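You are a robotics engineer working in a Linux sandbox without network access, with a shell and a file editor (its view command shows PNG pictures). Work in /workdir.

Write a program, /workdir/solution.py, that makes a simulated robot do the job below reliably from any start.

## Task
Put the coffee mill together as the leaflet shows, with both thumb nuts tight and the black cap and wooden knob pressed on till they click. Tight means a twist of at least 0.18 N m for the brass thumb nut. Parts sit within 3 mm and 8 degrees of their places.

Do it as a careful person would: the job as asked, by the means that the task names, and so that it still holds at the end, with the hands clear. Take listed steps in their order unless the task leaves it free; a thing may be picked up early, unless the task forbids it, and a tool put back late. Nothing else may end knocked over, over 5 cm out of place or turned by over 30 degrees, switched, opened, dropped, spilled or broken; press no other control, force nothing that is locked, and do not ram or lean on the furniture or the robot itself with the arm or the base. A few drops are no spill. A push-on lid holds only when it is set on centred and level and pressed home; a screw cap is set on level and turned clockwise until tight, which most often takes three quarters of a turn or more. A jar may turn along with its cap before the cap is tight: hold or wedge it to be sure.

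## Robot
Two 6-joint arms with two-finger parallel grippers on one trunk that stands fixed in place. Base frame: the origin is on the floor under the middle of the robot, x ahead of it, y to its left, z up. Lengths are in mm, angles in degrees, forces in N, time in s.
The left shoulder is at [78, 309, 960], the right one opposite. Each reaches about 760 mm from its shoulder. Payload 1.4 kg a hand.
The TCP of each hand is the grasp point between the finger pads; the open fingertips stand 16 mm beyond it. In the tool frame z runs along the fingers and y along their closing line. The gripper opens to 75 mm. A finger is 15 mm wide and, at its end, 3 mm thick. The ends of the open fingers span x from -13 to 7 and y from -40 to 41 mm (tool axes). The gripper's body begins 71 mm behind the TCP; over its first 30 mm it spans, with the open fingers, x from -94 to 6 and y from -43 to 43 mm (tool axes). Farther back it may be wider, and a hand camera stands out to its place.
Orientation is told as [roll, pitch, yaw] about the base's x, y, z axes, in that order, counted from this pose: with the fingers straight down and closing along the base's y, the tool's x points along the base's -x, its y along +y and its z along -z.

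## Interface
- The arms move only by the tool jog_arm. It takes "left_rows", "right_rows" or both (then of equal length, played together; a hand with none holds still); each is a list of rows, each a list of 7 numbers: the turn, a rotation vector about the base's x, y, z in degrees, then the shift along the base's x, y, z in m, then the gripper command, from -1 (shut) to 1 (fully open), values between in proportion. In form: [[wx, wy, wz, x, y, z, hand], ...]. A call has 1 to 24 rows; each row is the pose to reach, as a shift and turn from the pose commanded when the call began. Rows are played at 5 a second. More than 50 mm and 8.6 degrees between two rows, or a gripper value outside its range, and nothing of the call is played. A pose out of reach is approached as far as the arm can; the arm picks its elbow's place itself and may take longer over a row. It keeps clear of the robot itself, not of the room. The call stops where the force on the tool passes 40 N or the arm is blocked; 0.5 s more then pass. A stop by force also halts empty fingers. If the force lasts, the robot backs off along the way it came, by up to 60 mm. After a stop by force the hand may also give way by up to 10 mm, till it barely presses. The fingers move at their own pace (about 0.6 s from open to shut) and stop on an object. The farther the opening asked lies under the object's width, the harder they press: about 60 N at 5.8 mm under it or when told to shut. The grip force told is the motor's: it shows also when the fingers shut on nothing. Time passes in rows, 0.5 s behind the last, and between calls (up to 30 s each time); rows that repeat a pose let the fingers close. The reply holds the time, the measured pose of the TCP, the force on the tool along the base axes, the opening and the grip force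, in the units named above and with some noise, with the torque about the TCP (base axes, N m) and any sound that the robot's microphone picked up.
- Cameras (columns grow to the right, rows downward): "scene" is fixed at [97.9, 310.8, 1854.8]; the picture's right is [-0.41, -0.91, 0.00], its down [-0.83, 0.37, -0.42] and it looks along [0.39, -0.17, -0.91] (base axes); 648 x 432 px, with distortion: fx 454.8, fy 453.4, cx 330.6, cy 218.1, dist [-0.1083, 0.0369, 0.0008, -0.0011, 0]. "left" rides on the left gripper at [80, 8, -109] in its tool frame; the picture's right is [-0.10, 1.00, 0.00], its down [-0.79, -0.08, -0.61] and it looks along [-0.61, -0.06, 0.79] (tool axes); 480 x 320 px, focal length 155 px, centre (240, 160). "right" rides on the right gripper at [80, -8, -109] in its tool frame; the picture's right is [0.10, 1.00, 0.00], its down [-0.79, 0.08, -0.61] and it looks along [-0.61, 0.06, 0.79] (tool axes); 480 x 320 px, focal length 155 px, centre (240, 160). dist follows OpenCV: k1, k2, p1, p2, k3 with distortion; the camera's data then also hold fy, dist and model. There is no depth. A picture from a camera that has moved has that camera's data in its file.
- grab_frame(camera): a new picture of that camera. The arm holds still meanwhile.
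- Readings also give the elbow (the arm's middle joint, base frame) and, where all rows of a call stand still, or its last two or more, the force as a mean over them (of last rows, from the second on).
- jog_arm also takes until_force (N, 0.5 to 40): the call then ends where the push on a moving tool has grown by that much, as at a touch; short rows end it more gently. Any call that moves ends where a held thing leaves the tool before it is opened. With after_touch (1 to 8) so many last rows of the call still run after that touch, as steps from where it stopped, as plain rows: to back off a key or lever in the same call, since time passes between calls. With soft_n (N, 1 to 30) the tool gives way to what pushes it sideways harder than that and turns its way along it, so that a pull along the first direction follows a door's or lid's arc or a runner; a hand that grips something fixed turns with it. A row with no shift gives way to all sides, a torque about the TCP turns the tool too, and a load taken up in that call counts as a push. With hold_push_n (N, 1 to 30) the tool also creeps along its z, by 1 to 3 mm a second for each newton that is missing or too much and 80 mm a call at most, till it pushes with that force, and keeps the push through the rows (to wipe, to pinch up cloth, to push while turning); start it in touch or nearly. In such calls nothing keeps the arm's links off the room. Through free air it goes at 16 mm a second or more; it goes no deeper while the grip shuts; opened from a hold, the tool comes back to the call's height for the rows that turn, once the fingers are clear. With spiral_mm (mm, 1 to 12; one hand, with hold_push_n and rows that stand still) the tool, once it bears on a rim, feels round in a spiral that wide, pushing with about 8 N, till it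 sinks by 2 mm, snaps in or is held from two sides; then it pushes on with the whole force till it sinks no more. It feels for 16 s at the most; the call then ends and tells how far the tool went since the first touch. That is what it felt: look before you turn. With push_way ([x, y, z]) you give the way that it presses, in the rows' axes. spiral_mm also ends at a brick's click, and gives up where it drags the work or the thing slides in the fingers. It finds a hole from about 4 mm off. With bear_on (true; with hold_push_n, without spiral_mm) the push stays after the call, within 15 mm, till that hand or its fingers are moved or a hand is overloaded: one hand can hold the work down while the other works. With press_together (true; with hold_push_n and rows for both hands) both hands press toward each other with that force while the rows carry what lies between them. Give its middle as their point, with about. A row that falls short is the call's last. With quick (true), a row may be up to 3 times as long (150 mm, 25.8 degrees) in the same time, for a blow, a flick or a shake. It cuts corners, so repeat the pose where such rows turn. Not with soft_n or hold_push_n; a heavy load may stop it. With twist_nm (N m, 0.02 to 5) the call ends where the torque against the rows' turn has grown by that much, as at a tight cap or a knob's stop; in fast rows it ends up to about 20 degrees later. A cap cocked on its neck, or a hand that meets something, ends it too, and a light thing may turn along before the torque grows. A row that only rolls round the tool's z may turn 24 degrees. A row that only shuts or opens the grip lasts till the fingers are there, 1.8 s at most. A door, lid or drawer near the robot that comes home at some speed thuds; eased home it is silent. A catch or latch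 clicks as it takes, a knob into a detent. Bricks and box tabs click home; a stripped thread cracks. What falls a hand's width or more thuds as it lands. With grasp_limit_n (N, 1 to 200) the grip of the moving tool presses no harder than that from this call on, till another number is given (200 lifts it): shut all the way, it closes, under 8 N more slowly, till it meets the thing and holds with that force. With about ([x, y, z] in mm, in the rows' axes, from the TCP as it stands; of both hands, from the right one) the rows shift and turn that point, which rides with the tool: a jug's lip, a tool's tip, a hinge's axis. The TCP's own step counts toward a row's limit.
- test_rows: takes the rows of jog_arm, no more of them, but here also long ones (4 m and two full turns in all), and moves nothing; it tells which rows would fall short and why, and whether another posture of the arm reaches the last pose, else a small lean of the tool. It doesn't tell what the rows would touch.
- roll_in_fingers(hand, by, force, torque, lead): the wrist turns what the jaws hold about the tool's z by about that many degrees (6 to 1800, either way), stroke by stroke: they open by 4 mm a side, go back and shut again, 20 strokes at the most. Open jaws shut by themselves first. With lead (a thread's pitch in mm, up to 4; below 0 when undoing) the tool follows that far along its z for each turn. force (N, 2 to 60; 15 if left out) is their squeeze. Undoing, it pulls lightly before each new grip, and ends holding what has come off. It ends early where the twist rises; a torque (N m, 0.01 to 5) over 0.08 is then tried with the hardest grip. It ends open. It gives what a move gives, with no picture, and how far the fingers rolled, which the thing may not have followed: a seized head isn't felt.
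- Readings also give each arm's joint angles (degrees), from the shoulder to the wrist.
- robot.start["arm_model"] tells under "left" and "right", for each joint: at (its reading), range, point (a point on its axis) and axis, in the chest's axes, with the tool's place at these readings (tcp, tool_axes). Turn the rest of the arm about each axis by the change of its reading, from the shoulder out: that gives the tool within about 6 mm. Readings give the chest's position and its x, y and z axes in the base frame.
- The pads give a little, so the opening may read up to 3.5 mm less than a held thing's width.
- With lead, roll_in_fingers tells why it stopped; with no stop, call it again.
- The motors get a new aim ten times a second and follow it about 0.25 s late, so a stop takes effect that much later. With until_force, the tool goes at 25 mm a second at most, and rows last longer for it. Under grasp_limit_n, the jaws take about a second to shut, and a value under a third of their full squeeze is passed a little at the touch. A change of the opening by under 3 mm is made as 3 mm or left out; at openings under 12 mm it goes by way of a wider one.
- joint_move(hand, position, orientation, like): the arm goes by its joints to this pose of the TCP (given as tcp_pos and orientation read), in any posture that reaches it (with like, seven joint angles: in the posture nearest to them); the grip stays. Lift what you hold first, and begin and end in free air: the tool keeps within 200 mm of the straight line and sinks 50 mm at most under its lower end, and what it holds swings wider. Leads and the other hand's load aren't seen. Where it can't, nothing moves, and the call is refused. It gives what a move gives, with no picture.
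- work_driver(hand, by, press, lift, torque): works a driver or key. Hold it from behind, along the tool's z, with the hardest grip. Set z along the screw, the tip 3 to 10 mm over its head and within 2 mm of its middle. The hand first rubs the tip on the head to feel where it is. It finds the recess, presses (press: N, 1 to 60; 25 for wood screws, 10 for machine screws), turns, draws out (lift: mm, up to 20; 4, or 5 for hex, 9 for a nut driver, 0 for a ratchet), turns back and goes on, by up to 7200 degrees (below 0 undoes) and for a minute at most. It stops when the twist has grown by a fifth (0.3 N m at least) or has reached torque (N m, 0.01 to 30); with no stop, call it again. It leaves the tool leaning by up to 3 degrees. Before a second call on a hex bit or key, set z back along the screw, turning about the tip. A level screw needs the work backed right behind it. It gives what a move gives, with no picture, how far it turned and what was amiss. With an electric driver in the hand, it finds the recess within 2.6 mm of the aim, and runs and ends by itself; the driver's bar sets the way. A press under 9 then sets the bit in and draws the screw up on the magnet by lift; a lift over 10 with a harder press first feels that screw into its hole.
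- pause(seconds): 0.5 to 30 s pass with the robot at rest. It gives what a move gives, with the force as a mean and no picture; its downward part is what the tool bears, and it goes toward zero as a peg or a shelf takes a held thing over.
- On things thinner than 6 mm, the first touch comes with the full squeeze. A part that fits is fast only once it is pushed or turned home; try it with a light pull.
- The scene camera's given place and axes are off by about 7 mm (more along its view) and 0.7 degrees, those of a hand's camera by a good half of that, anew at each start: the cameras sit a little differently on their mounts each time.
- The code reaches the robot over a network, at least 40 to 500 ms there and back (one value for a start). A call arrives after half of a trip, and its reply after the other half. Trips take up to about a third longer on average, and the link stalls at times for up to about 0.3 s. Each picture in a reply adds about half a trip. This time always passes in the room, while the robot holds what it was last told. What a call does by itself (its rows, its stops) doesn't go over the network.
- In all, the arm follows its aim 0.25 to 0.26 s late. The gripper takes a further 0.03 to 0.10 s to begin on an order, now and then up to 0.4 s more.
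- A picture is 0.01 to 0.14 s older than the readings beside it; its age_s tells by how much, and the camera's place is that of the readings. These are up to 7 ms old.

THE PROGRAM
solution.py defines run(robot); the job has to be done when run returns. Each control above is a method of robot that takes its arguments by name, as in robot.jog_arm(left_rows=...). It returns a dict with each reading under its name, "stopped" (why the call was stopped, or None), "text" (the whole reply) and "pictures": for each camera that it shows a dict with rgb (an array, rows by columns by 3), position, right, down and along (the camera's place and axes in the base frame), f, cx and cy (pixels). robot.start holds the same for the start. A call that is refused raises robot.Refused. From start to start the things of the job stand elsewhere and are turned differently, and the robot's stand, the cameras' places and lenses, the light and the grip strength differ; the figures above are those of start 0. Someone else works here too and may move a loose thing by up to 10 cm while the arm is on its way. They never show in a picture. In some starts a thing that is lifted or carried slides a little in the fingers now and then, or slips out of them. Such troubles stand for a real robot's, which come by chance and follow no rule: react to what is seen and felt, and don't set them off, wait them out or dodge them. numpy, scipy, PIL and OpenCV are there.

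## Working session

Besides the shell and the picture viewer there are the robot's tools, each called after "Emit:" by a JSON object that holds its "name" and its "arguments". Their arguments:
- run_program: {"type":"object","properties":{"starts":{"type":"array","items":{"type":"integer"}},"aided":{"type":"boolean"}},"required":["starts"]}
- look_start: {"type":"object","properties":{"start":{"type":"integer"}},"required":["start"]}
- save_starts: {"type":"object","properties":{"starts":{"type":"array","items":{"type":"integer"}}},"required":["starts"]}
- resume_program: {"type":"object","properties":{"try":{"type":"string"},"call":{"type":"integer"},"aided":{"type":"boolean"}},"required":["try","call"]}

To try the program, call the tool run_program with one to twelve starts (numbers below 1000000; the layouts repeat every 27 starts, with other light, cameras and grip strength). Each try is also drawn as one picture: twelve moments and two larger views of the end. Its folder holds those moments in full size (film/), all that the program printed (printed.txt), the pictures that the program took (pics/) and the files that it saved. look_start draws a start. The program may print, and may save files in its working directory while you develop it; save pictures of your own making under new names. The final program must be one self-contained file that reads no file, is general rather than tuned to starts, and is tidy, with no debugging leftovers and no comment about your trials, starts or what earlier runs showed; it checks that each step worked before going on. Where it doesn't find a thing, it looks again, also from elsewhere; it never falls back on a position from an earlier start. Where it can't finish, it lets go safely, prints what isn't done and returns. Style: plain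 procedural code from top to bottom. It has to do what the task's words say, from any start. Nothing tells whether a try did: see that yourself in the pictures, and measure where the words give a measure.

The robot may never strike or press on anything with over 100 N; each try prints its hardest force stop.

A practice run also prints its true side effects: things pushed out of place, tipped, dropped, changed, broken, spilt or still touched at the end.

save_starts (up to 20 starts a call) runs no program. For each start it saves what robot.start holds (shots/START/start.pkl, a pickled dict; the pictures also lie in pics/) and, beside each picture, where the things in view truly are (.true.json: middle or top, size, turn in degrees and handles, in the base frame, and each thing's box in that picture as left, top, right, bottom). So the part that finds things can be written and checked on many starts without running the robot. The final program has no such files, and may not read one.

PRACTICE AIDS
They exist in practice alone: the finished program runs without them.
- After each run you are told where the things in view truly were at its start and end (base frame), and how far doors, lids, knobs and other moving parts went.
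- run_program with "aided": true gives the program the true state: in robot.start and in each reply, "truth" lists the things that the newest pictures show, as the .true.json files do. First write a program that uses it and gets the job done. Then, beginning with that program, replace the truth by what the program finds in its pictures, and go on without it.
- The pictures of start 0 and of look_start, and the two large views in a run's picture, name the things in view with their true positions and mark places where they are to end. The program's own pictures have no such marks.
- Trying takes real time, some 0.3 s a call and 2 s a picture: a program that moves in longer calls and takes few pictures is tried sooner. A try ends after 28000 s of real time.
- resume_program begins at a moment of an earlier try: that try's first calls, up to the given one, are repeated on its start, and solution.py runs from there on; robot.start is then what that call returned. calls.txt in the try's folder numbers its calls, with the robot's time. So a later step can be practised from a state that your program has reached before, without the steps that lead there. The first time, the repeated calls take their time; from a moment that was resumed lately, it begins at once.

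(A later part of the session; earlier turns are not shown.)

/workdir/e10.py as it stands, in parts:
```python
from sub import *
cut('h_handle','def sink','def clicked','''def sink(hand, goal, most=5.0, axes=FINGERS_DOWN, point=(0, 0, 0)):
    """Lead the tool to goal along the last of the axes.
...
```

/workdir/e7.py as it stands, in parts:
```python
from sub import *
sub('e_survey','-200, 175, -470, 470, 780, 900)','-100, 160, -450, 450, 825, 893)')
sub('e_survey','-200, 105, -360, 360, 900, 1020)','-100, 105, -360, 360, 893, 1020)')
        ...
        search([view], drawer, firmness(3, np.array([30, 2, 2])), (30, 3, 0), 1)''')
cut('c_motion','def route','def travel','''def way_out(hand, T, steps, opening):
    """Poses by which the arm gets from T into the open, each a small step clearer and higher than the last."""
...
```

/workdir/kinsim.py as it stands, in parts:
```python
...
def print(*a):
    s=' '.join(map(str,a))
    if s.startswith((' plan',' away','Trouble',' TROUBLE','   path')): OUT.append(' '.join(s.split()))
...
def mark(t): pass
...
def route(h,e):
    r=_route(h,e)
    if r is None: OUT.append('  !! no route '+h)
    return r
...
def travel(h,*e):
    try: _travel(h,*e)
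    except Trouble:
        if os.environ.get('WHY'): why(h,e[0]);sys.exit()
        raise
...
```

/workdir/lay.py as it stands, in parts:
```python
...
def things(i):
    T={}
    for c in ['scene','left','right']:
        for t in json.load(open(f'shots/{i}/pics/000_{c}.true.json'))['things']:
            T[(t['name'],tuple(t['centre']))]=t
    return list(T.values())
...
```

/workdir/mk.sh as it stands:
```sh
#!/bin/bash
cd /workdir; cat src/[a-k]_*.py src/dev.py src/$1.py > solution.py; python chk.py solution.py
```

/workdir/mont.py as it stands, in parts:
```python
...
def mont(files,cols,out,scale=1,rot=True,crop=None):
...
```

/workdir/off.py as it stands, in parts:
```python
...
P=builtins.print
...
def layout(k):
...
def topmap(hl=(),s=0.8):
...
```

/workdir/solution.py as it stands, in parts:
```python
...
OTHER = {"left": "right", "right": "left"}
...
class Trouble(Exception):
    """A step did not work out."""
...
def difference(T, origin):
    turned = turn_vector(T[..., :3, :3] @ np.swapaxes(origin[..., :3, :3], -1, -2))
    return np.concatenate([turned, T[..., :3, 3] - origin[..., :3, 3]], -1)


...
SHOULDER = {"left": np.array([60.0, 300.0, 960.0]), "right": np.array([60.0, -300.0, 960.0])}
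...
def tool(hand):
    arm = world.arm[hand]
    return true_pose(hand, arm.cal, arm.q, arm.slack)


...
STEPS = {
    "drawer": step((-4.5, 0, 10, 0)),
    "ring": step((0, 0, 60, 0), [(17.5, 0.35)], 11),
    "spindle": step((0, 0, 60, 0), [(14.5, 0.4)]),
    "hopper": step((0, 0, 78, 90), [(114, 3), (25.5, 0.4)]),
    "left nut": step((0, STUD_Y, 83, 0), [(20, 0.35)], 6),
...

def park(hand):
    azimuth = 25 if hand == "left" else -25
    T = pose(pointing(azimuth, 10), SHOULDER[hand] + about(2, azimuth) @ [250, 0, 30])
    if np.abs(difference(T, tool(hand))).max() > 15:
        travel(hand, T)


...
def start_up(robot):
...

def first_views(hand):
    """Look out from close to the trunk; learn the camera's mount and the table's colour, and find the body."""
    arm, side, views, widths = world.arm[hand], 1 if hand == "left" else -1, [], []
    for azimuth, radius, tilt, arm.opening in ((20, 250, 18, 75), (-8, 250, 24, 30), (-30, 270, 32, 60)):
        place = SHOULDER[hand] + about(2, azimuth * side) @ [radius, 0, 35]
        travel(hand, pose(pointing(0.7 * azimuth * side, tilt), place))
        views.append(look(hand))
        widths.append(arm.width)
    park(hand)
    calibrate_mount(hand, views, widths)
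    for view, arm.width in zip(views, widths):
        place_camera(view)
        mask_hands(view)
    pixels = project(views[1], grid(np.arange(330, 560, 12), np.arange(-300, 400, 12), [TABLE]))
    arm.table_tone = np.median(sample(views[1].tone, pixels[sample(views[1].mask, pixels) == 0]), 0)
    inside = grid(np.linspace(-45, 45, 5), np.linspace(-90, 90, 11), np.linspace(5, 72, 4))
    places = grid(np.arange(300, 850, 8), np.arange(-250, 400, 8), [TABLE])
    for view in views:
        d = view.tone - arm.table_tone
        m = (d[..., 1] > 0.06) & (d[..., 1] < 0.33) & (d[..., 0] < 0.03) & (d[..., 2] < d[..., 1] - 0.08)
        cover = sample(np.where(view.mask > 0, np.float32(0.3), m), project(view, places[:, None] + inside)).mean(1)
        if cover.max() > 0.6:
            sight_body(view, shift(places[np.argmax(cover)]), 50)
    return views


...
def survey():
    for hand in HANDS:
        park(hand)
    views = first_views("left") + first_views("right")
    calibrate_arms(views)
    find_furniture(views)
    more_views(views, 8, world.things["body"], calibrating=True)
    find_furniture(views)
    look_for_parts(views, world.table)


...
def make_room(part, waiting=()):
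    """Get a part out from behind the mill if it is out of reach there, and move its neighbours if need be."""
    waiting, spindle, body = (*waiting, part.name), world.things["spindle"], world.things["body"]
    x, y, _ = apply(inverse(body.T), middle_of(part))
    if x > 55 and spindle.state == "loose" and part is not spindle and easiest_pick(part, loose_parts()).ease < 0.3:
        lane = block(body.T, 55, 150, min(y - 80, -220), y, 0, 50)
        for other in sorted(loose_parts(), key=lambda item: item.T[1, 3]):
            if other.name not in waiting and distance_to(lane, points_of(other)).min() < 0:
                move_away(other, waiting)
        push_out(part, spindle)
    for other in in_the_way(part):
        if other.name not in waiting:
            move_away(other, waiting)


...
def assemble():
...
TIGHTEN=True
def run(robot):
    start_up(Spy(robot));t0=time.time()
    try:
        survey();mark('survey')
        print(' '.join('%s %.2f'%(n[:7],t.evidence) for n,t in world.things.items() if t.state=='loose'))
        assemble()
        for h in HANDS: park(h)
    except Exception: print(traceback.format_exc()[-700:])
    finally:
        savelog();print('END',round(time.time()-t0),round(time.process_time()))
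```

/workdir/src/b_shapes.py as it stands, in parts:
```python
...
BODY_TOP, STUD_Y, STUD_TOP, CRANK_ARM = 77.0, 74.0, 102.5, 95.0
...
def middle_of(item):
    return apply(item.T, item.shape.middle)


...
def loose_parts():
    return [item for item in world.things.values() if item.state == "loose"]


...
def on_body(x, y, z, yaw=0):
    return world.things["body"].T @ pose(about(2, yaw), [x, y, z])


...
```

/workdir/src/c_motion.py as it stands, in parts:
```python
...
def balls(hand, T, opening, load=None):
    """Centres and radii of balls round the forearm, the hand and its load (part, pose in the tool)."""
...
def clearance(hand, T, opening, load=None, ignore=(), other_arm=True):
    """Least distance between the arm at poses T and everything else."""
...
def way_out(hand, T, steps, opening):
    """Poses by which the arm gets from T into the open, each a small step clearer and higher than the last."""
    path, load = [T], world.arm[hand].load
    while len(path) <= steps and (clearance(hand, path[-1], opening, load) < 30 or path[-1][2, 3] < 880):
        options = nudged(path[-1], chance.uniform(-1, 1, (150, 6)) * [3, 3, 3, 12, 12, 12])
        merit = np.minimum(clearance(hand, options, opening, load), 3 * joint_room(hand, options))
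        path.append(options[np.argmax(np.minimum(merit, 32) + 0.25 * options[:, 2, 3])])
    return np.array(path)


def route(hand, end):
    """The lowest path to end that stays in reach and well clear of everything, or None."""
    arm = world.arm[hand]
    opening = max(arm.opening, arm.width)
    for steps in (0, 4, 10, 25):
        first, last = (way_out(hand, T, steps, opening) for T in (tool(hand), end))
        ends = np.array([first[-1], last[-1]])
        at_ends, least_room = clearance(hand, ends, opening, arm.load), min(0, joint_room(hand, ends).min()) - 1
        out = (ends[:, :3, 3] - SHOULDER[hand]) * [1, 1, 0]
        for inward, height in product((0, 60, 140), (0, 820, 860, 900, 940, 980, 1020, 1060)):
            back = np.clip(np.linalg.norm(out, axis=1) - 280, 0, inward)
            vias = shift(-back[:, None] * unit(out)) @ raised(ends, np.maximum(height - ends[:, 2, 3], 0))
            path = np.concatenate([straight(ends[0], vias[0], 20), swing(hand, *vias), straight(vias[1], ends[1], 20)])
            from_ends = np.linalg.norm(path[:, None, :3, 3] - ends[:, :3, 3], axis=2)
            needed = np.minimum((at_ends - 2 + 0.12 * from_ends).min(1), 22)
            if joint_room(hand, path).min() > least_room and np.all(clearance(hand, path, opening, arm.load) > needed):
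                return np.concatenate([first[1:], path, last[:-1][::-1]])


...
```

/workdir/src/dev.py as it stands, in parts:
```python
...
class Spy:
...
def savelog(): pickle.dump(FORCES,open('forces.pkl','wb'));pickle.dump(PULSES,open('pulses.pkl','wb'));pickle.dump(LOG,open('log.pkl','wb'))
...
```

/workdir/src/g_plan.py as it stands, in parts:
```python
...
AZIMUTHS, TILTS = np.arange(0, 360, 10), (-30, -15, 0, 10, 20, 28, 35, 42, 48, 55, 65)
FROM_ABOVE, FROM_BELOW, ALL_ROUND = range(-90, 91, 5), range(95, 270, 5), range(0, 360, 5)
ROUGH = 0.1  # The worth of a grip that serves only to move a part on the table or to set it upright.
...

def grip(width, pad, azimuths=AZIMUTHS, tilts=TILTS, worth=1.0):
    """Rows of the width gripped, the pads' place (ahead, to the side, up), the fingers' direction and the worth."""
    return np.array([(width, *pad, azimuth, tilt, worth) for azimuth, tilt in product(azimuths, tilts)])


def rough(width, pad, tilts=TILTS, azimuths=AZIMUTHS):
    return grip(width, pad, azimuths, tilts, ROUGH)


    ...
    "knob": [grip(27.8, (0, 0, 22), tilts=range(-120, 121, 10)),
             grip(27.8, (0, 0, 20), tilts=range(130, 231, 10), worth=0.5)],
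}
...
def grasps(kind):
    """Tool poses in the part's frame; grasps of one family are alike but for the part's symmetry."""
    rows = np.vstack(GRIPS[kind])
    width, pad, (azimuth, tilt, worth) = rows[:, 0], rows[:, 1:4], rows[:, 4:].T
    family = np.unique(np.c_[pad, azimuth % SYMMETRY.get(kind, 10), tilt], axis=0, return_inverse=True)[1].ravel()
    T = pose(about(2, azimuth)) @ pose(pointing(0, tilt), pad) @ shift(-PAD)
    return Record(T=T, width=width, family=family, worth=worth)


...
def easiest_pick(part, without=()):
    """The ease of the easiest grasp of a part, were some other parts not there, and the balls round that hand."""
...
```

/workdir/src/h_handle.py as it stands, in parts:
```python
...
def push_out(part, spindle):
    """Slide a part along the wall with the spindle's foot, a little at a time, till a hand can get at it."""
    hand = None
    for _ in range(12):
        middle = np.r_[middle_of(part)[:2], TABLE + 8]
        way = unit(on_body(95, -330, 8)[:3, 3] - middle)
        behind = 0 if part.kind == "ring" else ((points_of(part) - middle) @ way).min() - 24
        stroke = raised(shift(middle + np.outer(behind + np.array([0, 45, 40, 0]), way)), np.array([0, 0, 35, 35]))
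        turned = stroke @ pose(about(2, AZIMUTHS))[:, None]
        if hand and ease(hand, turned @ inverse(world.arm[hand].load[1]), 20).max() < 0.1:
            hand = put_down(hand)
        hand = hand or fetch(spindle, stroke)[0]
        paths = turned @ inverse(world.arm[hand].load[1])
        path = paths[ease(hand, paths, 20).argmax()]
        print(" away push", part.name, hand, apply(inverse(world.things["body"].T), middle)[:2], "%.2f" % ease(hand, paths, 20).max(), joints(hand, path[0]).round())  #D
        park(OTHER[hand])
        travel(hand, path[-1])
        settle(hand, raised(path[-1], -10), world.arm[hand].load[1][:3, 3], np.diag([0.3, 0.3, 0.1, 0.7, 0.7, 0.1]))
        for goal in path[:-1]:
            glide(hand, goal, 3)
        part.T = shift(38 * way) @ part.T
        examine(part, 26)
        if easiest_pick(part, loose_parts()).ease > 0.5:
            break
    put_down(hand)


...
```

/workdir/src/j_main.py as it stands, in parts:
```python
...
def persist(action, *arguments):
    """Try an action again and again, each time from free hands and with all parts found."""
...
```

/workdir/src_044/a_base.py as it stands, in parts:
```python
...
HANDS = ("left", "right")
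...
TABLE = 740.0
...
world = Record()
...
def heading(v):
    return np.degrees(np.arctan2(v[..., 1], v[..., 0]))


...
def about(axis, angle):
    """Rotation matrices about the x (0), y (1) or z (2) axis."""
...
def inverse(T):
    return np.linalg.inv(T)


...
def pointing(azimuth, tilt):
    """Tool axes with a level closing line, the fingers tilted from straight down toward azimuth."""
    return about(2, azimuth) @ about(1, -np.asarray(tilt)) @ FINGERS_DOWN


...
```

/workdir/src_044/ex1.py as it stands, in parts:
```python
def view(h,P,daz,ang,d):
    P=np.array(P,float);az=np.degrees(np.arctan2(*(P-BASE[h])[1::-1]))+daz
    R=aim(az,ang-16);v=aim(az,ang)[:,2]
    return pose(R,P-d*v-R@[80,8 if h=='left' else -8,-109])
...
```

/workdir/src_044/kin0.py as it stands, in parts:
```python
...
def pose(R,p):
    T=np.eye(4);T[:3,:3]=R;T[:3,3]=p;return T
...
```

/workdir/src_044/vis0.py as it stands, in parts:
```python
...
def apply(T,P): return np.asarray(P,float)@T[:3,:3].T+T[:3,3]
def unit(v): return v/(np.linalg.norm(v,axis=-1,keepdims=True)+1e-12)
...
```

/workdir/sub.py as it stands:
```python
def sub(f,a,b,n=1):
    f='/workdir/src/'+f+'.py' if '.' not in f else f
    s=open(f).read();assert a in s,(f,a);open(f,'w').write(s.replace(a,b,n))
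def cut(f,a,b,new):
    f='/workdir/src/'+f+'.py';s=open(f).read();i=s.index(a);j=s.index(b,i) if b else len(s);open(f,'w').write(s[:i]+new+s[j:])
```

```bash
cd /workdir && cat > t9.py <<'E'
exec(open('/workdir/off.py').read())
ims=[]
for k in range(25):
    f=layout(k)
    B=inverse(world.things['body'].T)
    s=''
    for p in loose_parts():
        e=easiest_pick(p,loose_parts()).ease
        m=apply(B,middle_of(p))
        if e<0.3 or m[0]>55 and abs(m[1])<200: s+=' | %s (%.0f,%.0f) yaw %.0f e %.2f'%(p.name,m[0],m[1],heading(p.T[:3,2] if p.kind=='knob' else p.T[:3,0]),e)
    P(k,world.things['body'].T[:2,3].round(),s)
    if k in (1,2,5,9,13,23): ims.append(topmap(s=0.6))
mont(ims,2,'/workdir/v/a.png',rot=False)
E
python t9.py
```

```text
0 [573. 112.]  | spindle (104,-29) yaw 11 e 0.94
1 [490.  -5.]  | ring (86,75) yaw -4 e -0.00
2 [502.  21.]  | ring (85,-11) yaw -1 e -0.01 | knob (107,-115) yaw 94 e -0.21
3 [425. 138.]  | drawer (96,-60) yaw -77 e 0.14
4 [543. 135.] 
5 [512.  16.]  | crank (92,-160) yaw -93 e 0.67 | bush (91,15) yaw -2 e -0.02
6 [545.  30.]  | spindle (109,27) yaw -12 e 0.93
7 [566. 173.] 
8 [595.   5.] 
9 [548.  24.]  | spindle (115,45) yaw 2 e 0.89 | right nut (102,-12) yaw 1 e -0.00
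10 [505.  32.] 
11 [543.  87.] 
12 [507. -10.] 
13 [513. 117.]  | ring (96,-78) yaw -39 e -0.02 | bush (99,12) yaw 177 e -0.02
14 [504. 103.]  | knob (68,-140) yaw -136 e 0.69
15 [504. 207.] 
16 [518. 100.] 
17 [545. 141.] 
18 [562. 190.] 
19 [528. 215.] 
20 [578. 122.]  | drawer (74,-159) yaw -77 e 0.94
21 [563. 123.]  | left nut (95,-123) yaw 63 e 0.84
22 [509.  91.] 
23 [578. -11.]  | ring (77,86) yaw -173 e -0.01
24 [540. 201.]  | spindle (78,18) yaw 122 e 1.00
```

View /workdir/v/a.png

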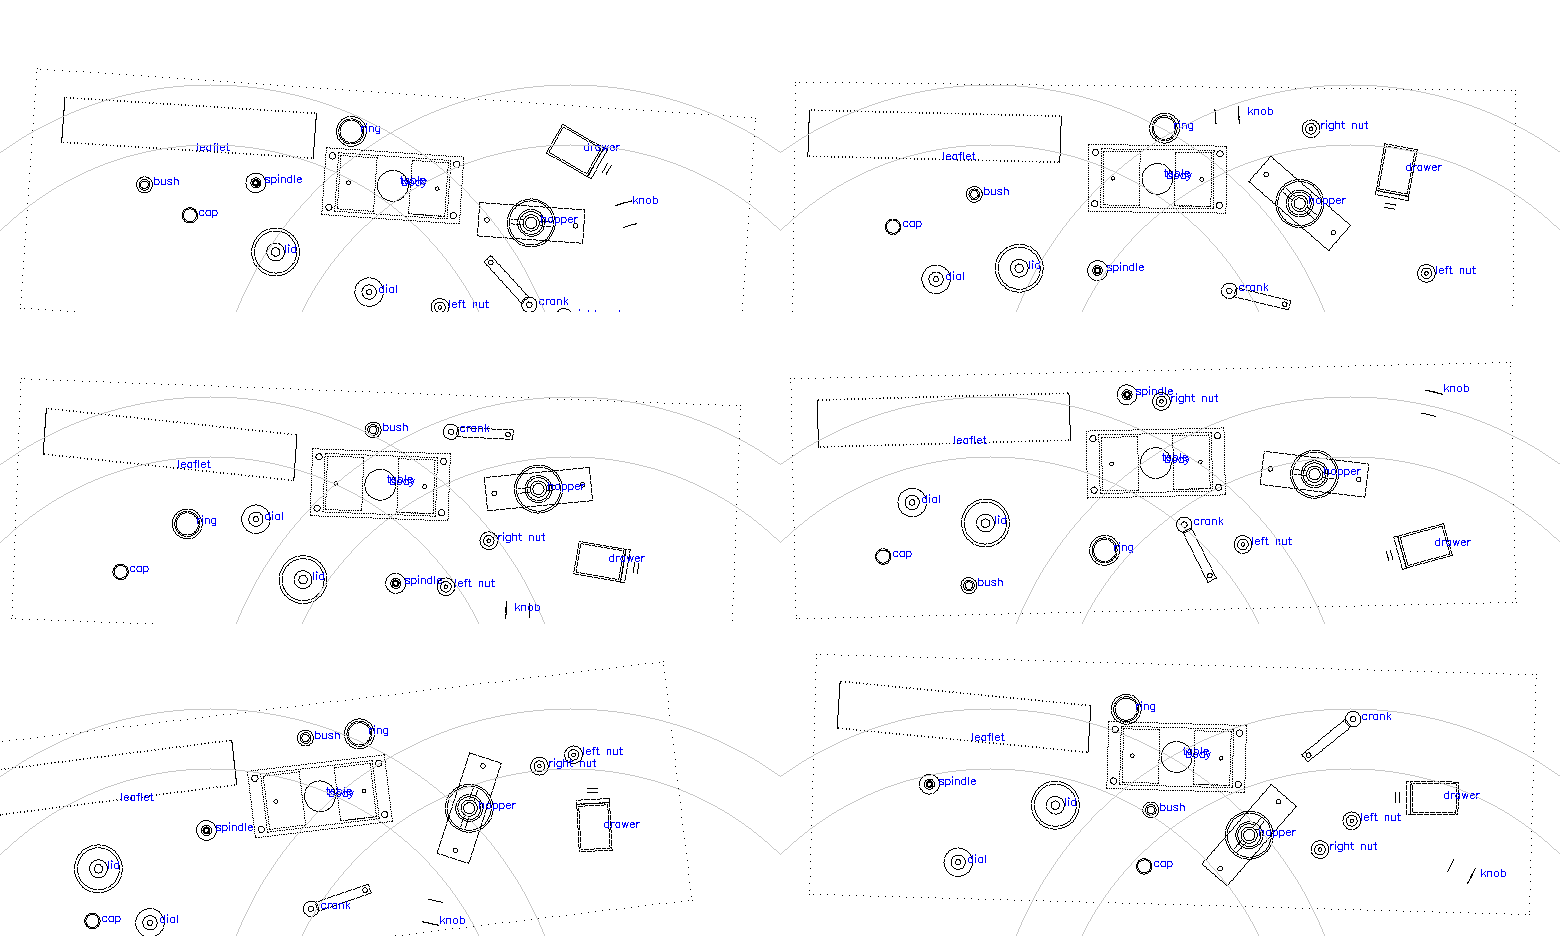

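```bash
cd /workdir && (WHY=1 python kinsim.py 23 > v/k23.txt 2>&1 &  WHY=1 python kinsim.py 5 > v/k5.txt 2>&1; wait); cat v/k23.txt v/k5.txt
```

```text
ends [28.26 15.98] [46.42 37.1 ] [[ 11.76  18.74 121.36 -15.08   1.02   0.71]
 [-27.    56.03  56.32  18.91  29.54  23.38]]
0 0 room 37 at 11 k 8 12 c -14 need 22 leaflet -9 36 142
0 900 room 36 at 10 k 8 12 c -11 need 22 leaflet -6 36 142
0 980 room 12 at 13 k 10 18 c -5 need 22 leaflet -0 117 142
0 1060 room -4 at 17 k 13 22 c -5 need 22 leaflet -0 123 142
50 0 room 34 at 1 k 9 14 c -5 need 22 leaflet 0 91 142
50 900 room 35 at 1 k 9 14 c -5 need 22 leaflet 0 86 142
50 980 room 37 at 17 k 12 18 c -5 need 22 leaflet -0 79 142
50 1060 room 19 at 16 k 21 23 c 4 need 18 body 4 72 142
110 0 room 21 at 3 k 15 18 c -2 need 21 body -2 75 142
110 900 room 22 at 3 k 15 18 c -2 need 21 body -2 75 142
110 980 room 35 at 4 k 18 20 c -7 need 17 body -7 73 142
110 1060 room 37 at 23 k 22 24 c -1 need 17 body -1 111 142
ends [33.33 26.5 ] [27.28 35.37] [[ 37.56  -1.77 140.14  -6.36   0.21   0.19]
 [-33.28  56.53  52.22  23.3    2.44   2.2 ]]
0 0 room 27 at 0 k 15 23 c -22 need 22 leaflet -17 49 142
0 900 room 29 at 0 k 15 23 c -22 need 22 leaflet -17 50 142
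0 980 room 2 at 24 k 19 28 c -19 need 22 leaflet -14 17 142
0 1060 room -4 at 28 k 18 33 c -5 need 22 leaflet -0 75 142
50 0 room 17 at 1 k 22 25 c -10 need 22 body -10 76 142
50 900 room 19 at 1 k 17 25 c -7 need 22 leaflet -2 12 142
50 980 room 28 at 0 k 16 29 c -5 need 22 leaflet -0 79 142
50 1060 room 11 at 27 k 22 34 c -5 need 22 leaflet -0 71 142
110 0 room 11 at 2 k 20 28 c -11 need 22 body -11 78 142
110 900 room 13 at 2 k 21 28 c -10 need 22 body -10 112 142
110 980 room 26 at 1 k 28 31 c 2 need 22 body 2 73 142
110 1060 room 28 at 0 k 33 35 c 13 need 22 body 13 75 142
```

```bash
cd /workdir && python - <<'E'
from sub import *
sub('c_motion','''    path, load = [T], world.arm[hand].load
    while len(path) <= steps and (clearance(hand, path[-1], opening, load) < 30 or path[-1][2, 3] < 880):
''','''    path, load = [T], world.arm[hand].load
    height = TABLE + STUD_TOP + 25 + T[2, 3] - balls(hand, T, opening, load)[0][:, 2].min()
    while len(path) <= steps and (clearance(hand, path[-1], opening, load) < 30 or path[-1][2, 3] < height):
''')
sub('c_motion','product((0, 60, 140), (0, 820','product((0, 60, 140, 220), (0, 820')
E
(python kinsim.py 23 > v/k23.txt 2>&1 &  python kinsim.py 5 > v/k5.txt 2>&1; wait); cat v/k23.txt v/k5.txt
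```

```text
== 23 ok 81s
   away push ring left [77.28 86.34] 0.80 [-27. 58. 60. 13. 30. 23.]
   away push ring left [78.9 48.37] 0.89 [-25. 56. 66. 3. 4. 3.]
     !! spindle ['travel', 'travel', 'go_along'] room -0 gap 31.2
     !! spindle ['travel', 'travel', 'go_along'] room -0 gap 31.3
   away push ring left [80.51 10.41] 0.91 [-26. 61. 56. 8. -3. -2.]
     !! spindle ['travel', 'travel', 'go_along'] room -0 gap 31.6
   plan spindle left False 0.26 1.00 0.94 w 11 lean 0>0 [19. 56. 60. 54. -0. -0.]
   away push ring right [ 82.13 -27.56] 0.94 [24. 61. 51. 20. -3. -3.]
   away push ring right [ 83.74 -65.52] 0.94 [20. 57. 60. 15. -0. -0.]
   away push ring right [ 85.36 -103.49] 0.92 [16. 54. 66. 13. 3. 2.]
     !! spindle ['travel', 'travel', 'go_along'] room -0 gap 28.0
   away ring right 0.13 0.79 0.61 w 49 lean 0>0
   away bush right 0.25 0.89 0.96 w 26 lean 0>0
   away cap left 0.26 0.98 0.99 w 25 lean 0>0
   plan left nut right False 0.27 0.98 0.91 w 29 lean 0>0 [-0. 45. 93. 32. 0. 1.]
     !! stroke 9
   plan crank right False 0.2 0.92 0.85 w 23 lean 0>0 [ 1. 68. 49. 36. -10. -20.]
== 5 ok 76s
   away spindle left 0.28 0.99 0.98 w 11 lean 0>0
   away hopper right 0.22 0.82 0.89 w 27 lean 0>0
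   away crank right 0.074 0.67 0.90 w 23 lean 0>0
   away push bush left [90.84 15.38] 0.96 [-24. 58. 60. 27. 2. 3.]
   away push bush left [ 91.3 -22.62] 0.57 [-26. 63. 50. 32. -2. -3.]
   away push bush left [ 91.76 -60.61] 0.95 [-30. 61. 58. 19. -0. -0.]
   away push bush left [ 92.21 -98.61] 0.93 [-33. 58. 57. 17. 2. 2.]
   away bush right 0.24 0.83 1.00 w 26 lean 0>0
     !! stroke 9
     !! knob ['look_on', 'watch', 'go_along'] room -0 gap 27.0
     !! knob ['travel', 'travel', 'go_along'] room -0 gap 32.5
```

```bash
cd /workdir && python - <<'E'
from sub import *
sub('g_plan','''def grip(width, pad, azimuths=AZIMUTHS, tilts=TILTS, worth=1.0):
    """Rows of the width gripped, the pads' place (ahead, to the side, up), the fingers' direction and the worth."""
    return np.array([(width, *pad, azimuth, tilt, worth) for azimuth, tilt in product(azimuths, tilts)])
''','''def grip(width, pad, azimuths=AZIMUTHS, tilts=TILTS, bank=0, worth=1.0):
    """Rows of the width gripped, the pads' place (ahead, to the side, up), the fingers' direction and the worth."""
    return np.array([(width, *pad, azimuth, tilt, bank, worth) for azimuth, tilt in product(azimuths, tilts)])
''')
sub('g_plan','return grip(width, pad, azimuths, tilts, ROUGH)','return grip(width, pad, azimuths, tilts, worth=ROUGH)')
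sub('g_plan','''tilts=range(130, 231, 10), worth=0.5)],''','''tilts=range(130, 231, 10), worth=0.5),
             grip(39.1, (0, 0, 19.5), ALL_ROUND, [0], 90, ROUGH)],''')
sub('g_plan','(azimuth, tilt, worth) = rows','(azimuth, tilt, bank, worth) = rows')
sub('g_plan','pose(pointing(0, tilt), pad)','pose(about(0, bank) @ pointing(0, tilt), pad)')
sub('h_handle','''        way = unit(on_body(95, -330, 8)[:3, 3] - middle)
''','''        ahead = apply(inverse(on_body(0, 0, 0)), middle)[1] - 150
        way = unit(on_body(min(95, 345 + ahead * 0.9), ahead, 8)[:3, 3] - middle)
''')
E
(python kinsim.py 2 1 3 0 4 6 7 8 9 10 11 > v/k1.txt 2>&1 &  python kinsim.py 13 12 14 15 16 17 18 19 20 21 22 24 > v/k2.txt 2>&1; wait); cat v/k1.txt v/k2.txt
```

```text
== 2 FAIL the right arm has no clear way 44s
   away push knob right [ 106.65 -115.05] 0.90 [25. 48. 76. 8. -4. -3.]
   away knob right 0.014 0.06 0.99 w 39 lean 90>90
   away push ring right [ 84.61 -10.92] 0.96 [ 32. 63. 40. 42. -7. -10.]
   away push ring right [ 87.23 -48.83] 0.96 [28. 57. 54. 35. -5. -7.]
   away push ring right [ 89.2 -86.78] 0.93 [ 25. 53. 61. 33. -9. -13.]
   away push ring right [ 90.67 -124.75] 0.93 [21. 49. 68. 29. -7. -9.]
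   away ring right 0.097 0.58 0.58 w 49 lean 0>0
     !! no route right
   Trouble: the right arm has no clear way
   TROUBLE at 0 ['install', 'tighten', 'park', 'travel', 'travel'] [[]]
     !! no route right
   Trouble: the right arm has no clear way
   TROUBLE at 0 ['install', 'tighten', 'park', 'travel', 'travel'] [[]]
== 1 ok 46s
   away push ring right [85.76 75.25] 0.88 [36. 52. 74. -1. -5. -3.]
   away push ring right [88.1 37.32] 0.88 [33. 47. 83. -5. -2. -1.]
   away push ring right [89.85 -0.64] 0.87 [29. 43. 91. -8. 1. 1.]
   away push ring right [ 91.15 -38.62] 0.85 [ 25. 39. 97. -11. 4. 3.]
   away push ring right [ 92.13 -76.61] 0.86 [ 23. 36. 102. -14. -2. -2.]
   away push ring right [ 92.85 -114.6 ] 0.86 [ 18. 34. 107. -16. 1. 1.]
   away ring right 0.057 0.34 0.58 w 49 lean 0>0
   away dial right 0.27 0.99 0.98 w 23 lean 0>0
   plan crank right False 0.22 0.98 0.91 w 23 lean 0>0 [ 24. 21. 135. 24. 0. 48.]
   path left 0.39803096979124675 [-59.29 55.8 95.7 -61.5 49.29 -90. ]
== 3 ok 36s
   away lid right 0.29 0.98 0.99 w 29 lean 0>0
   away crank left 0.19 0.90 0.96 w 23 lean 0>0
   away push drawer left [ 95.56 -60.11] 0.90 [-17. 27. 109. 3. -2. -2.]
   plan drawer right False 0.021 0.08 0.89 w 3 lean 0>0 [ 35. 47. 93. -3. -15. -16.]
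     !! stroke 10
   path right 0.096453344006733 [ 22.65 50.44 108.25 -68.69 67.35 -90. ]
     !! knob ['pinch_knob', 'watch', 'go_along'] room -1 gap 31.9
== 0 ok 19s
   away dial left 0.26 0.97 0.98 w 23 lean 0>0
   plan crank right False 0.22 0.91 0.92 w 23 lean 0>0 [ 14. 61. 63. 29. -9. -18.]
   plan knob right True 0.22 0.80 0.99 w 27 lean 90>0 [ -3. 38. 124. 10. 29. -106.]
== 4 ok 22s
   away hopper left 0.22 0.96 0.82 w 27 lean 0>0
   plan drawer right False 0.21 0.88 0.82 w 10 lean 0>0 [ 5. 49. 84. 15. 15. 23.]
     !! hopper ['travel', 'travel', 'go_along'] room -0 gap 22.1
   plan crank left False 0.2 0.90 0.92 w 23 lean 0>0 [-42. 69. 49. 32. 19. 30.]
== 6 ok 14s
   plan drawer right False 0.21 0.89 0.83 w 10 lean 0>0 [ 6. 51. 84. 3. 3. 3.]
== 7 ok 21s
   away dial right 0.26 0.91 0.97 w 23 lean 0>0
   plan drawer right False 0.22 0.96 0.83 w 10 lean 0>0 [ -3. 30. 114. 17. 3. 9.]
     !! drawer ['start_drawer', 'carry_to', 'glide'] room 35 gap -2.1
     !! drawer ['line_up', 'carry_to', 'glide'] room 39 gap 0.3
   plan crank right False 0.21 0.92 0.93 w 23 lean 0>0 [ 8. 63. 58. 59. 0. -76.]
== 8 ok 12s
     !! stroke 10
   plan crank right False 0.17 0.96 0.88 w 23 lean 0>0 [-18. 64. 56. 60. 0. 44.]
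== 9 ok 47s
   away push right nut left [102.33 -11.75] 0.93 [-23. 57. 59. 16. 2. 2.]
   away push right nut left [100.47 -49.7 ] 0.89 [-27. 57. 65. 4. 6. 4.]
   away push right nut left [ 99.09 -87.68] 0.91 [-28. 61. 56. 8. -1. -1.]
   away hopper right 0.21 0.85 0.83 w 27 lean 0>0
   away right nut right 0.12 0.41 0.98 w 29 lean 0>0
   away crank right 0.22 0.87 0.88 w 23 lean 0>0
== 10 ok 22s
   away hopper right 0.24 0.97 0.86 w 27 lean 0>0
   plan drawer right False 0.21 0.87 0.84 w 54 lean 0>0 [ 19. 58. 64. 42. -13. -38.]
     !! crank ['travel', 'travel', 'go_along'] room -0 gap 29.6
     !! no route left
   path left 0.3860918658472282 [-56.09 57.39 92.08 -59.47 56.09 -90. ]
== 11 ok 22s
   away left nut left 0.28 0.99 0.97 w 29 lean 0>0
     !! stroke 8
   plan crank right False 0.21 0.92 0.91 w 23 lean 0>0 [11. 65. 53. 52. 3. 18.]
   path left 0.39302162870244894 [-48.87 53.95 99.97 -63.92 48.87 -90. ]
== 13 ok 94s
   away push ring left [ 95.57 -77.87] 0.94 [-25. 54. 62. 22. 3. 4.]
   away push ring right [ 95.42 -115.87] 0.85 [ 29. 51. 85. -20. 1. 0.]
   away ring right 0.017 0.10 0.60 w 49 lean 0>0
   plan spindle right False 0.27 0.98 0.92 w 11 lean 0>0 [ 5. 45. 81. 44. 0. 2.]
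   away push bush left [99.39 12.32] 0.92 [-13. 42. 84. 12. 2. 2.]
     !! spindle ['travel', 'travel', 'go_along'] room -0 gap 26.4
   away push bush left [ 98.28 -25.66] 0.92 [-16. 44. 79. 15. -3. -3.]
     !! spindle ['travel', 'travel', 'go_along'] room -0 gap 16.7
     !! spindle ['travel', 'travel', 'go_along'] room -0 gap 23.5
   away push bush left [ 97.45 -63.65] 0.94 [-20. 48. 73. 17. -0. -0.]
     !! spindle ['travel', 'travel', 'go_along'] room -0 gap 17.7
   away push bush left [ 96.83 -101.65] 0.94 [-23. 52. 65. 21. 2. 3.]
   away bush right 0.21 0.74 0.98 w 26 lean 0>0
   away crank left 0.25 0.97 0.88 w 23 lean 0>0
   plan left nut right False 0.25 0.98 0.86 w 29 lean 0>0 [-1. 59. 66. 35. -0. -1.]
== 12 ok 22s
   away bush left 0.28 0.98 0.98 w 26 lean 0>0
== 14 ok 17s
   away hopper right 0.22 0.98 0.86 w 27 lean 0>0
   path left 0.2991458117512345 [-51.74 48.9 111.98 -70.88 51.74 -90. ]
== 15 ok 24s
   away ring left 0.17 0.94 0.61 w 49 lean 0>0
   away crank left 0.23 0.96 0.94 w 23 lean 0>0
   plan drawer right False 0.18 0.94 0.83 w 54 lean 0>0 [ 3. 63. 55. 62. 0. -18.]
== 16 ok 26s
   away crank right 0.21 0.96 0.92 w 23 lean 0>0
   plan drawer right False 0.22 0.96 0.87 w 10 lean 0>0 [ -3. 35. 105. 21. 4. 11.]
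     !! ring ['let_go', 'draw_back', 'glide'] room -4 gap 12.0
     !! ring ['travel', 'travel', 'go_along'] room -4 gap 23.0
   plan left nut right False 0.24 0.97 0.83 w 29 lean 0>0 [-16. 33. 117. 31. 0. -3.]
   path right 0.26230757187509773 [ 51.97 50.9 107.14 -68.04 -51.97 90. ]
== 17 ok 23s
   away ring left 0.17 0.99 0.60 w 49 lean 0>0
   plan drawer right False 0.22 0.92 0.83 w 10 lean 0>0 [ 17. 63. 54. 36. -9. -18.]
   plan knob right False 0.15 0.66 0.99 w 27 lean 90>90 [ 3. 58. 69. 39. 14. 43.]
== 18 ok 22s
   away cap right 0.26 0.97 0.98 w 25 lean 0>0
   plan hopper right False 0.18 0.83 0.78 w 27 lean 0>0 [21. 68. 53. 14. 22. 21.]
== 19 ok 13s
   away crank right 0.21 0.91 0.93 w 23 lean 0>0
== 20 ok 21s
   away lid left 0.26 0.99 0.97 w 29 lean 0>0
   plan drawer right True 0.27 0.27 0.82 w 10 lean 0>0 [ 29. 69. 51. 13. -12. -11.]
   plan left nut right False 0.26 0.99 0.86 w 29 lean 0>0 [ 3. 71. 44. 37. 1. 1.]
== 21 ok 21s
   away crank left 0.21 0.95 0.93 w 23 lean 0>0
     !! ring ['let_go', 'draw_back', 'glide'] room 30 gap 0.7
   plan left nut right False 0.21 0.84 0.84 w 29 lean 0>0 [22. 78. 38. 20. 22. 22.]
== 22 ok 16s
   away hopper left 0.25 0.96 0.87 w 27 lean 0>0
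   path left 0.3391693755524116 [-51.31 51.11 106.65 -67.75 51.31 -90. ]
== 24 ok 28s
   away ring left 0.17 0.98 0.63 w 49 lean 0>0
   plan drawer right False 0.17 0.96 0.82 w 54 lean 0>0 [14. 52. 85. 1. 4. 5.]
     !! ring ['let_go', 'draw_back', 'glide'] room 17 gap 0.1
   plan left nut right False 0.24 0.99 0.83 w 29 lean 0>0 [ 5. 63. 58. 39. -1. -3.]
```

```bash
cd /workdir && WHY=1 python kinsim.py 2 | cut -c1-150
```

```text
ends [19.49 37.59] [13.37 17.12] [[ 37.54  66.64  25.11  60.7   22.47  36.21]
 [-25.    -4.43 105.67  68.76  -0.    -0.  ]]
0 0 room 13 at 0 k 2 21 c 5 need 22 spindle 5 14 75
0 900 room 8 at 0 k 2 21 c 6 need 22 spindle 6 10 75
0 980 room -4 at 0 k 2 23 c 13 need 22 chest 41 64 75
0 1060 room -10 at 12 k 3 28 c 11 need 22 chest 43 63 75
50 0 room 17 at 20 k 2 22 c -5 need 22 spindle -5 33 75
50 900 room 17 at 20 k 1 22 c -4 need 22 spindle 1 34 75
50 980 room 17 at 22 k 3 24 c -12 need 22 chest 52 70 75
50 1060 room -7 at 9 k 3 28 c -3 need 22 shoulders 32 73 75
110 0 room 17 at 22 k 3 24 c -30 need 22 hopper 30 21 75
110 900 room 17 at 22 k 3 24 c -25 need 22 shoulders 31 71 75
110 980 room 17 at 23 k 3 25 c -15 need 22 shoulders 37 72 75
110 1060 room 1 at 25 k 3 29 c -13 need 22 chest 48 70 75
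```

```bash
cd /workdir && python - <<'E'
from sub import *
cut('c_motion','def park(hand):',None,'''def home(hand):
    azimuth = 25 if hand == "left" else -25
    return pose(pointing(azimuth, 10), SHOULDER[hand] + about(2, azimuth) @ [250, 0, 30])


def park(hand):
    """Draw an arm back to the trunk; if the other arm is in its way, that one first."""
    if np.abs(difference(home(hand), tool(hand))).max() > 15:
        if route(hand, home(hand)) is None:
            travel(OTHER[hand], home(OTHER[hand]))
        travel(hand, home(hand))


''')
sub('h_handle','easiest_pick(part, loose_parts()).ease < 0.3:','easiest_pick(part, loose_parts()).ease < 0.1:')
sub('e_survey','def first_views(hand):','def first_views(hand, offset):')
sub('e_survey','''        place = SHOULDER[hand] + about(2, azimuth * side) @ [radius, 0, 35]
        travel(hand, pose(pointing(0.7 * azimuth * side, tilt), place))''','''        place = SHOULDER[hand] + about(2, (azimuth - offset) * side) @ [radius, 0, 35]
        travel(hand, pose(pointing(0.7 * (azimuth - offset) * side, tilt + offset / 2), place))''')
sub('f_find','''    views = first_views("left") + first_views("right")
''','''    for offset in (0, 10, 20):
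        views = first_views("left", offset) + first_views("right", offset)
        if sum(bool(view.body) for view in views) > 1:
            break
    else:
        raise Trouble("the mill's body is not found")
''')
open('src/z_run.py','w').write('''def run(robot):
    start_up(robot)
    try:
        survey()
        assemble()
    except (Trouble, robot.Refused) as trouble:
        print(f"Giving up: {trouble}")
    for action, *arguments in [(free_hands,), (free_hands,), (park, "left"), (park, "right")]:
        with suppress(Trouble, robot.Refused):
            action(*arguments)
    undone = [name for name in STEPS if name not in world.things or world.things[name].state != "fitted"]
    print("Not fitted: " + ", ".join(undone) if undone else "The mill is put together.")
''')
E
cat > fin.sh <<'E'
#!/bin/bash
cd /workdir; cat src/[a-k]_*.py src/z_run.py | grep -v '#D$' | sed 's/if TIGHTEN: tighten/tighten/' > solution.py; python chk.py solution.py
E
chmod +x fin.sh; ./fin.sh; wc solution.py; cat chk.py; python kinsim.py 2 3
```

```text
undefined set() unused set() lines 2169
  2169  13562 105055 solution.py
import symtable,builtins,sys,re
src=open(sys.argv[1]).read();top=symtable.symtable(src,'s','exec')
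defined={s.get_name() for s in top.get_symbols() if s.is_assigned() or s.is_imported()};used=set()
def walk(t):
    for s in t.get_symbols():
        if s.is_referenced() and (s.is_global() or t is top): used.add(s.get_name())
    for c in t.get_children(): walk(c)
walk(top)
print('undefined',used-defined-set(dir(builtins)),'unused',defined-used-{'run','said','begin','true'},'lines',src.count('\n'))
== 2 ok 48s
   away push knob right [ 106.65 -115.05] 0.90 [25. 48. 76. 8. -4. -3.]
   away knob right 0.014 0.06 0.99 w 39 lean 90>90
   away push ring right [ 84.61 -10.92] 0.96 [ 32. 63. 40. 42. -7. -10.]
   away push ring right [ 87.23 -48.83] 0.96 [28. 57. 54. 35. -5. -7.]
   away push ring right [ 89.2 -86.78] 0.93 [ 25. 53. 61. 33. -9. -13.]
   away push ring right [ 90.67 -124.75] 0.93 [21. 49. 68. 29. -7. -9.]
   away ring right 0.097 0.58 0.58 w 49 lean 0>0
     !! no route right
   path left 0.39066295281896024 [-55.9 54.03 99.79 -63.81 45.9 -90. ]
== 3 ok 26s
   away lid right 0.28 0.98 0.99 w 29 lean 0>0
   away crank left 0.2 0.90 0.96 w 23 lean 0>0
   plan drawer right False 0.0037 0.01 0.89 w 3 lean 0>0 [ 38. 54. 77. 12. -16. -20.]
     !! left nut ['travel', 'travel', 'go_along'] room -0 gap 28.4
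     !! stroke 10
     !! bush ['travel', 'travel', 'go_along'] room -0 gap 24.5
   path right 0.096453344006733 [ 22.65 50.44 108.25 -68.69 67.35 -90. ]
```

```bash
cd /workdir && cat > src/ex6.py <<'E'
TIGHTEN=True
def run(robot):
    start_up(Spy(robot));t0=time.time()
    try:
        survey();mark('survey')
        print(' '.join('%s %.2f'%(n[:7],t.evidence) for n,t in world.things.items() if t.state=='loose'))
        for name in list(STEPS)[1:]: persist(clear_away,name)
        mark('clear')
        persist(install,'drawer')
        for h in HANDS: park(h)
    except Exception: print(traceback.format_exc()[-700:])
    finally:
        savelog();print('END',round(time.time()-t0),round(time.process_time()))
E
./mk.sh ex6
```

```text
undefined set() unused {'assemble'} lines 2270
```

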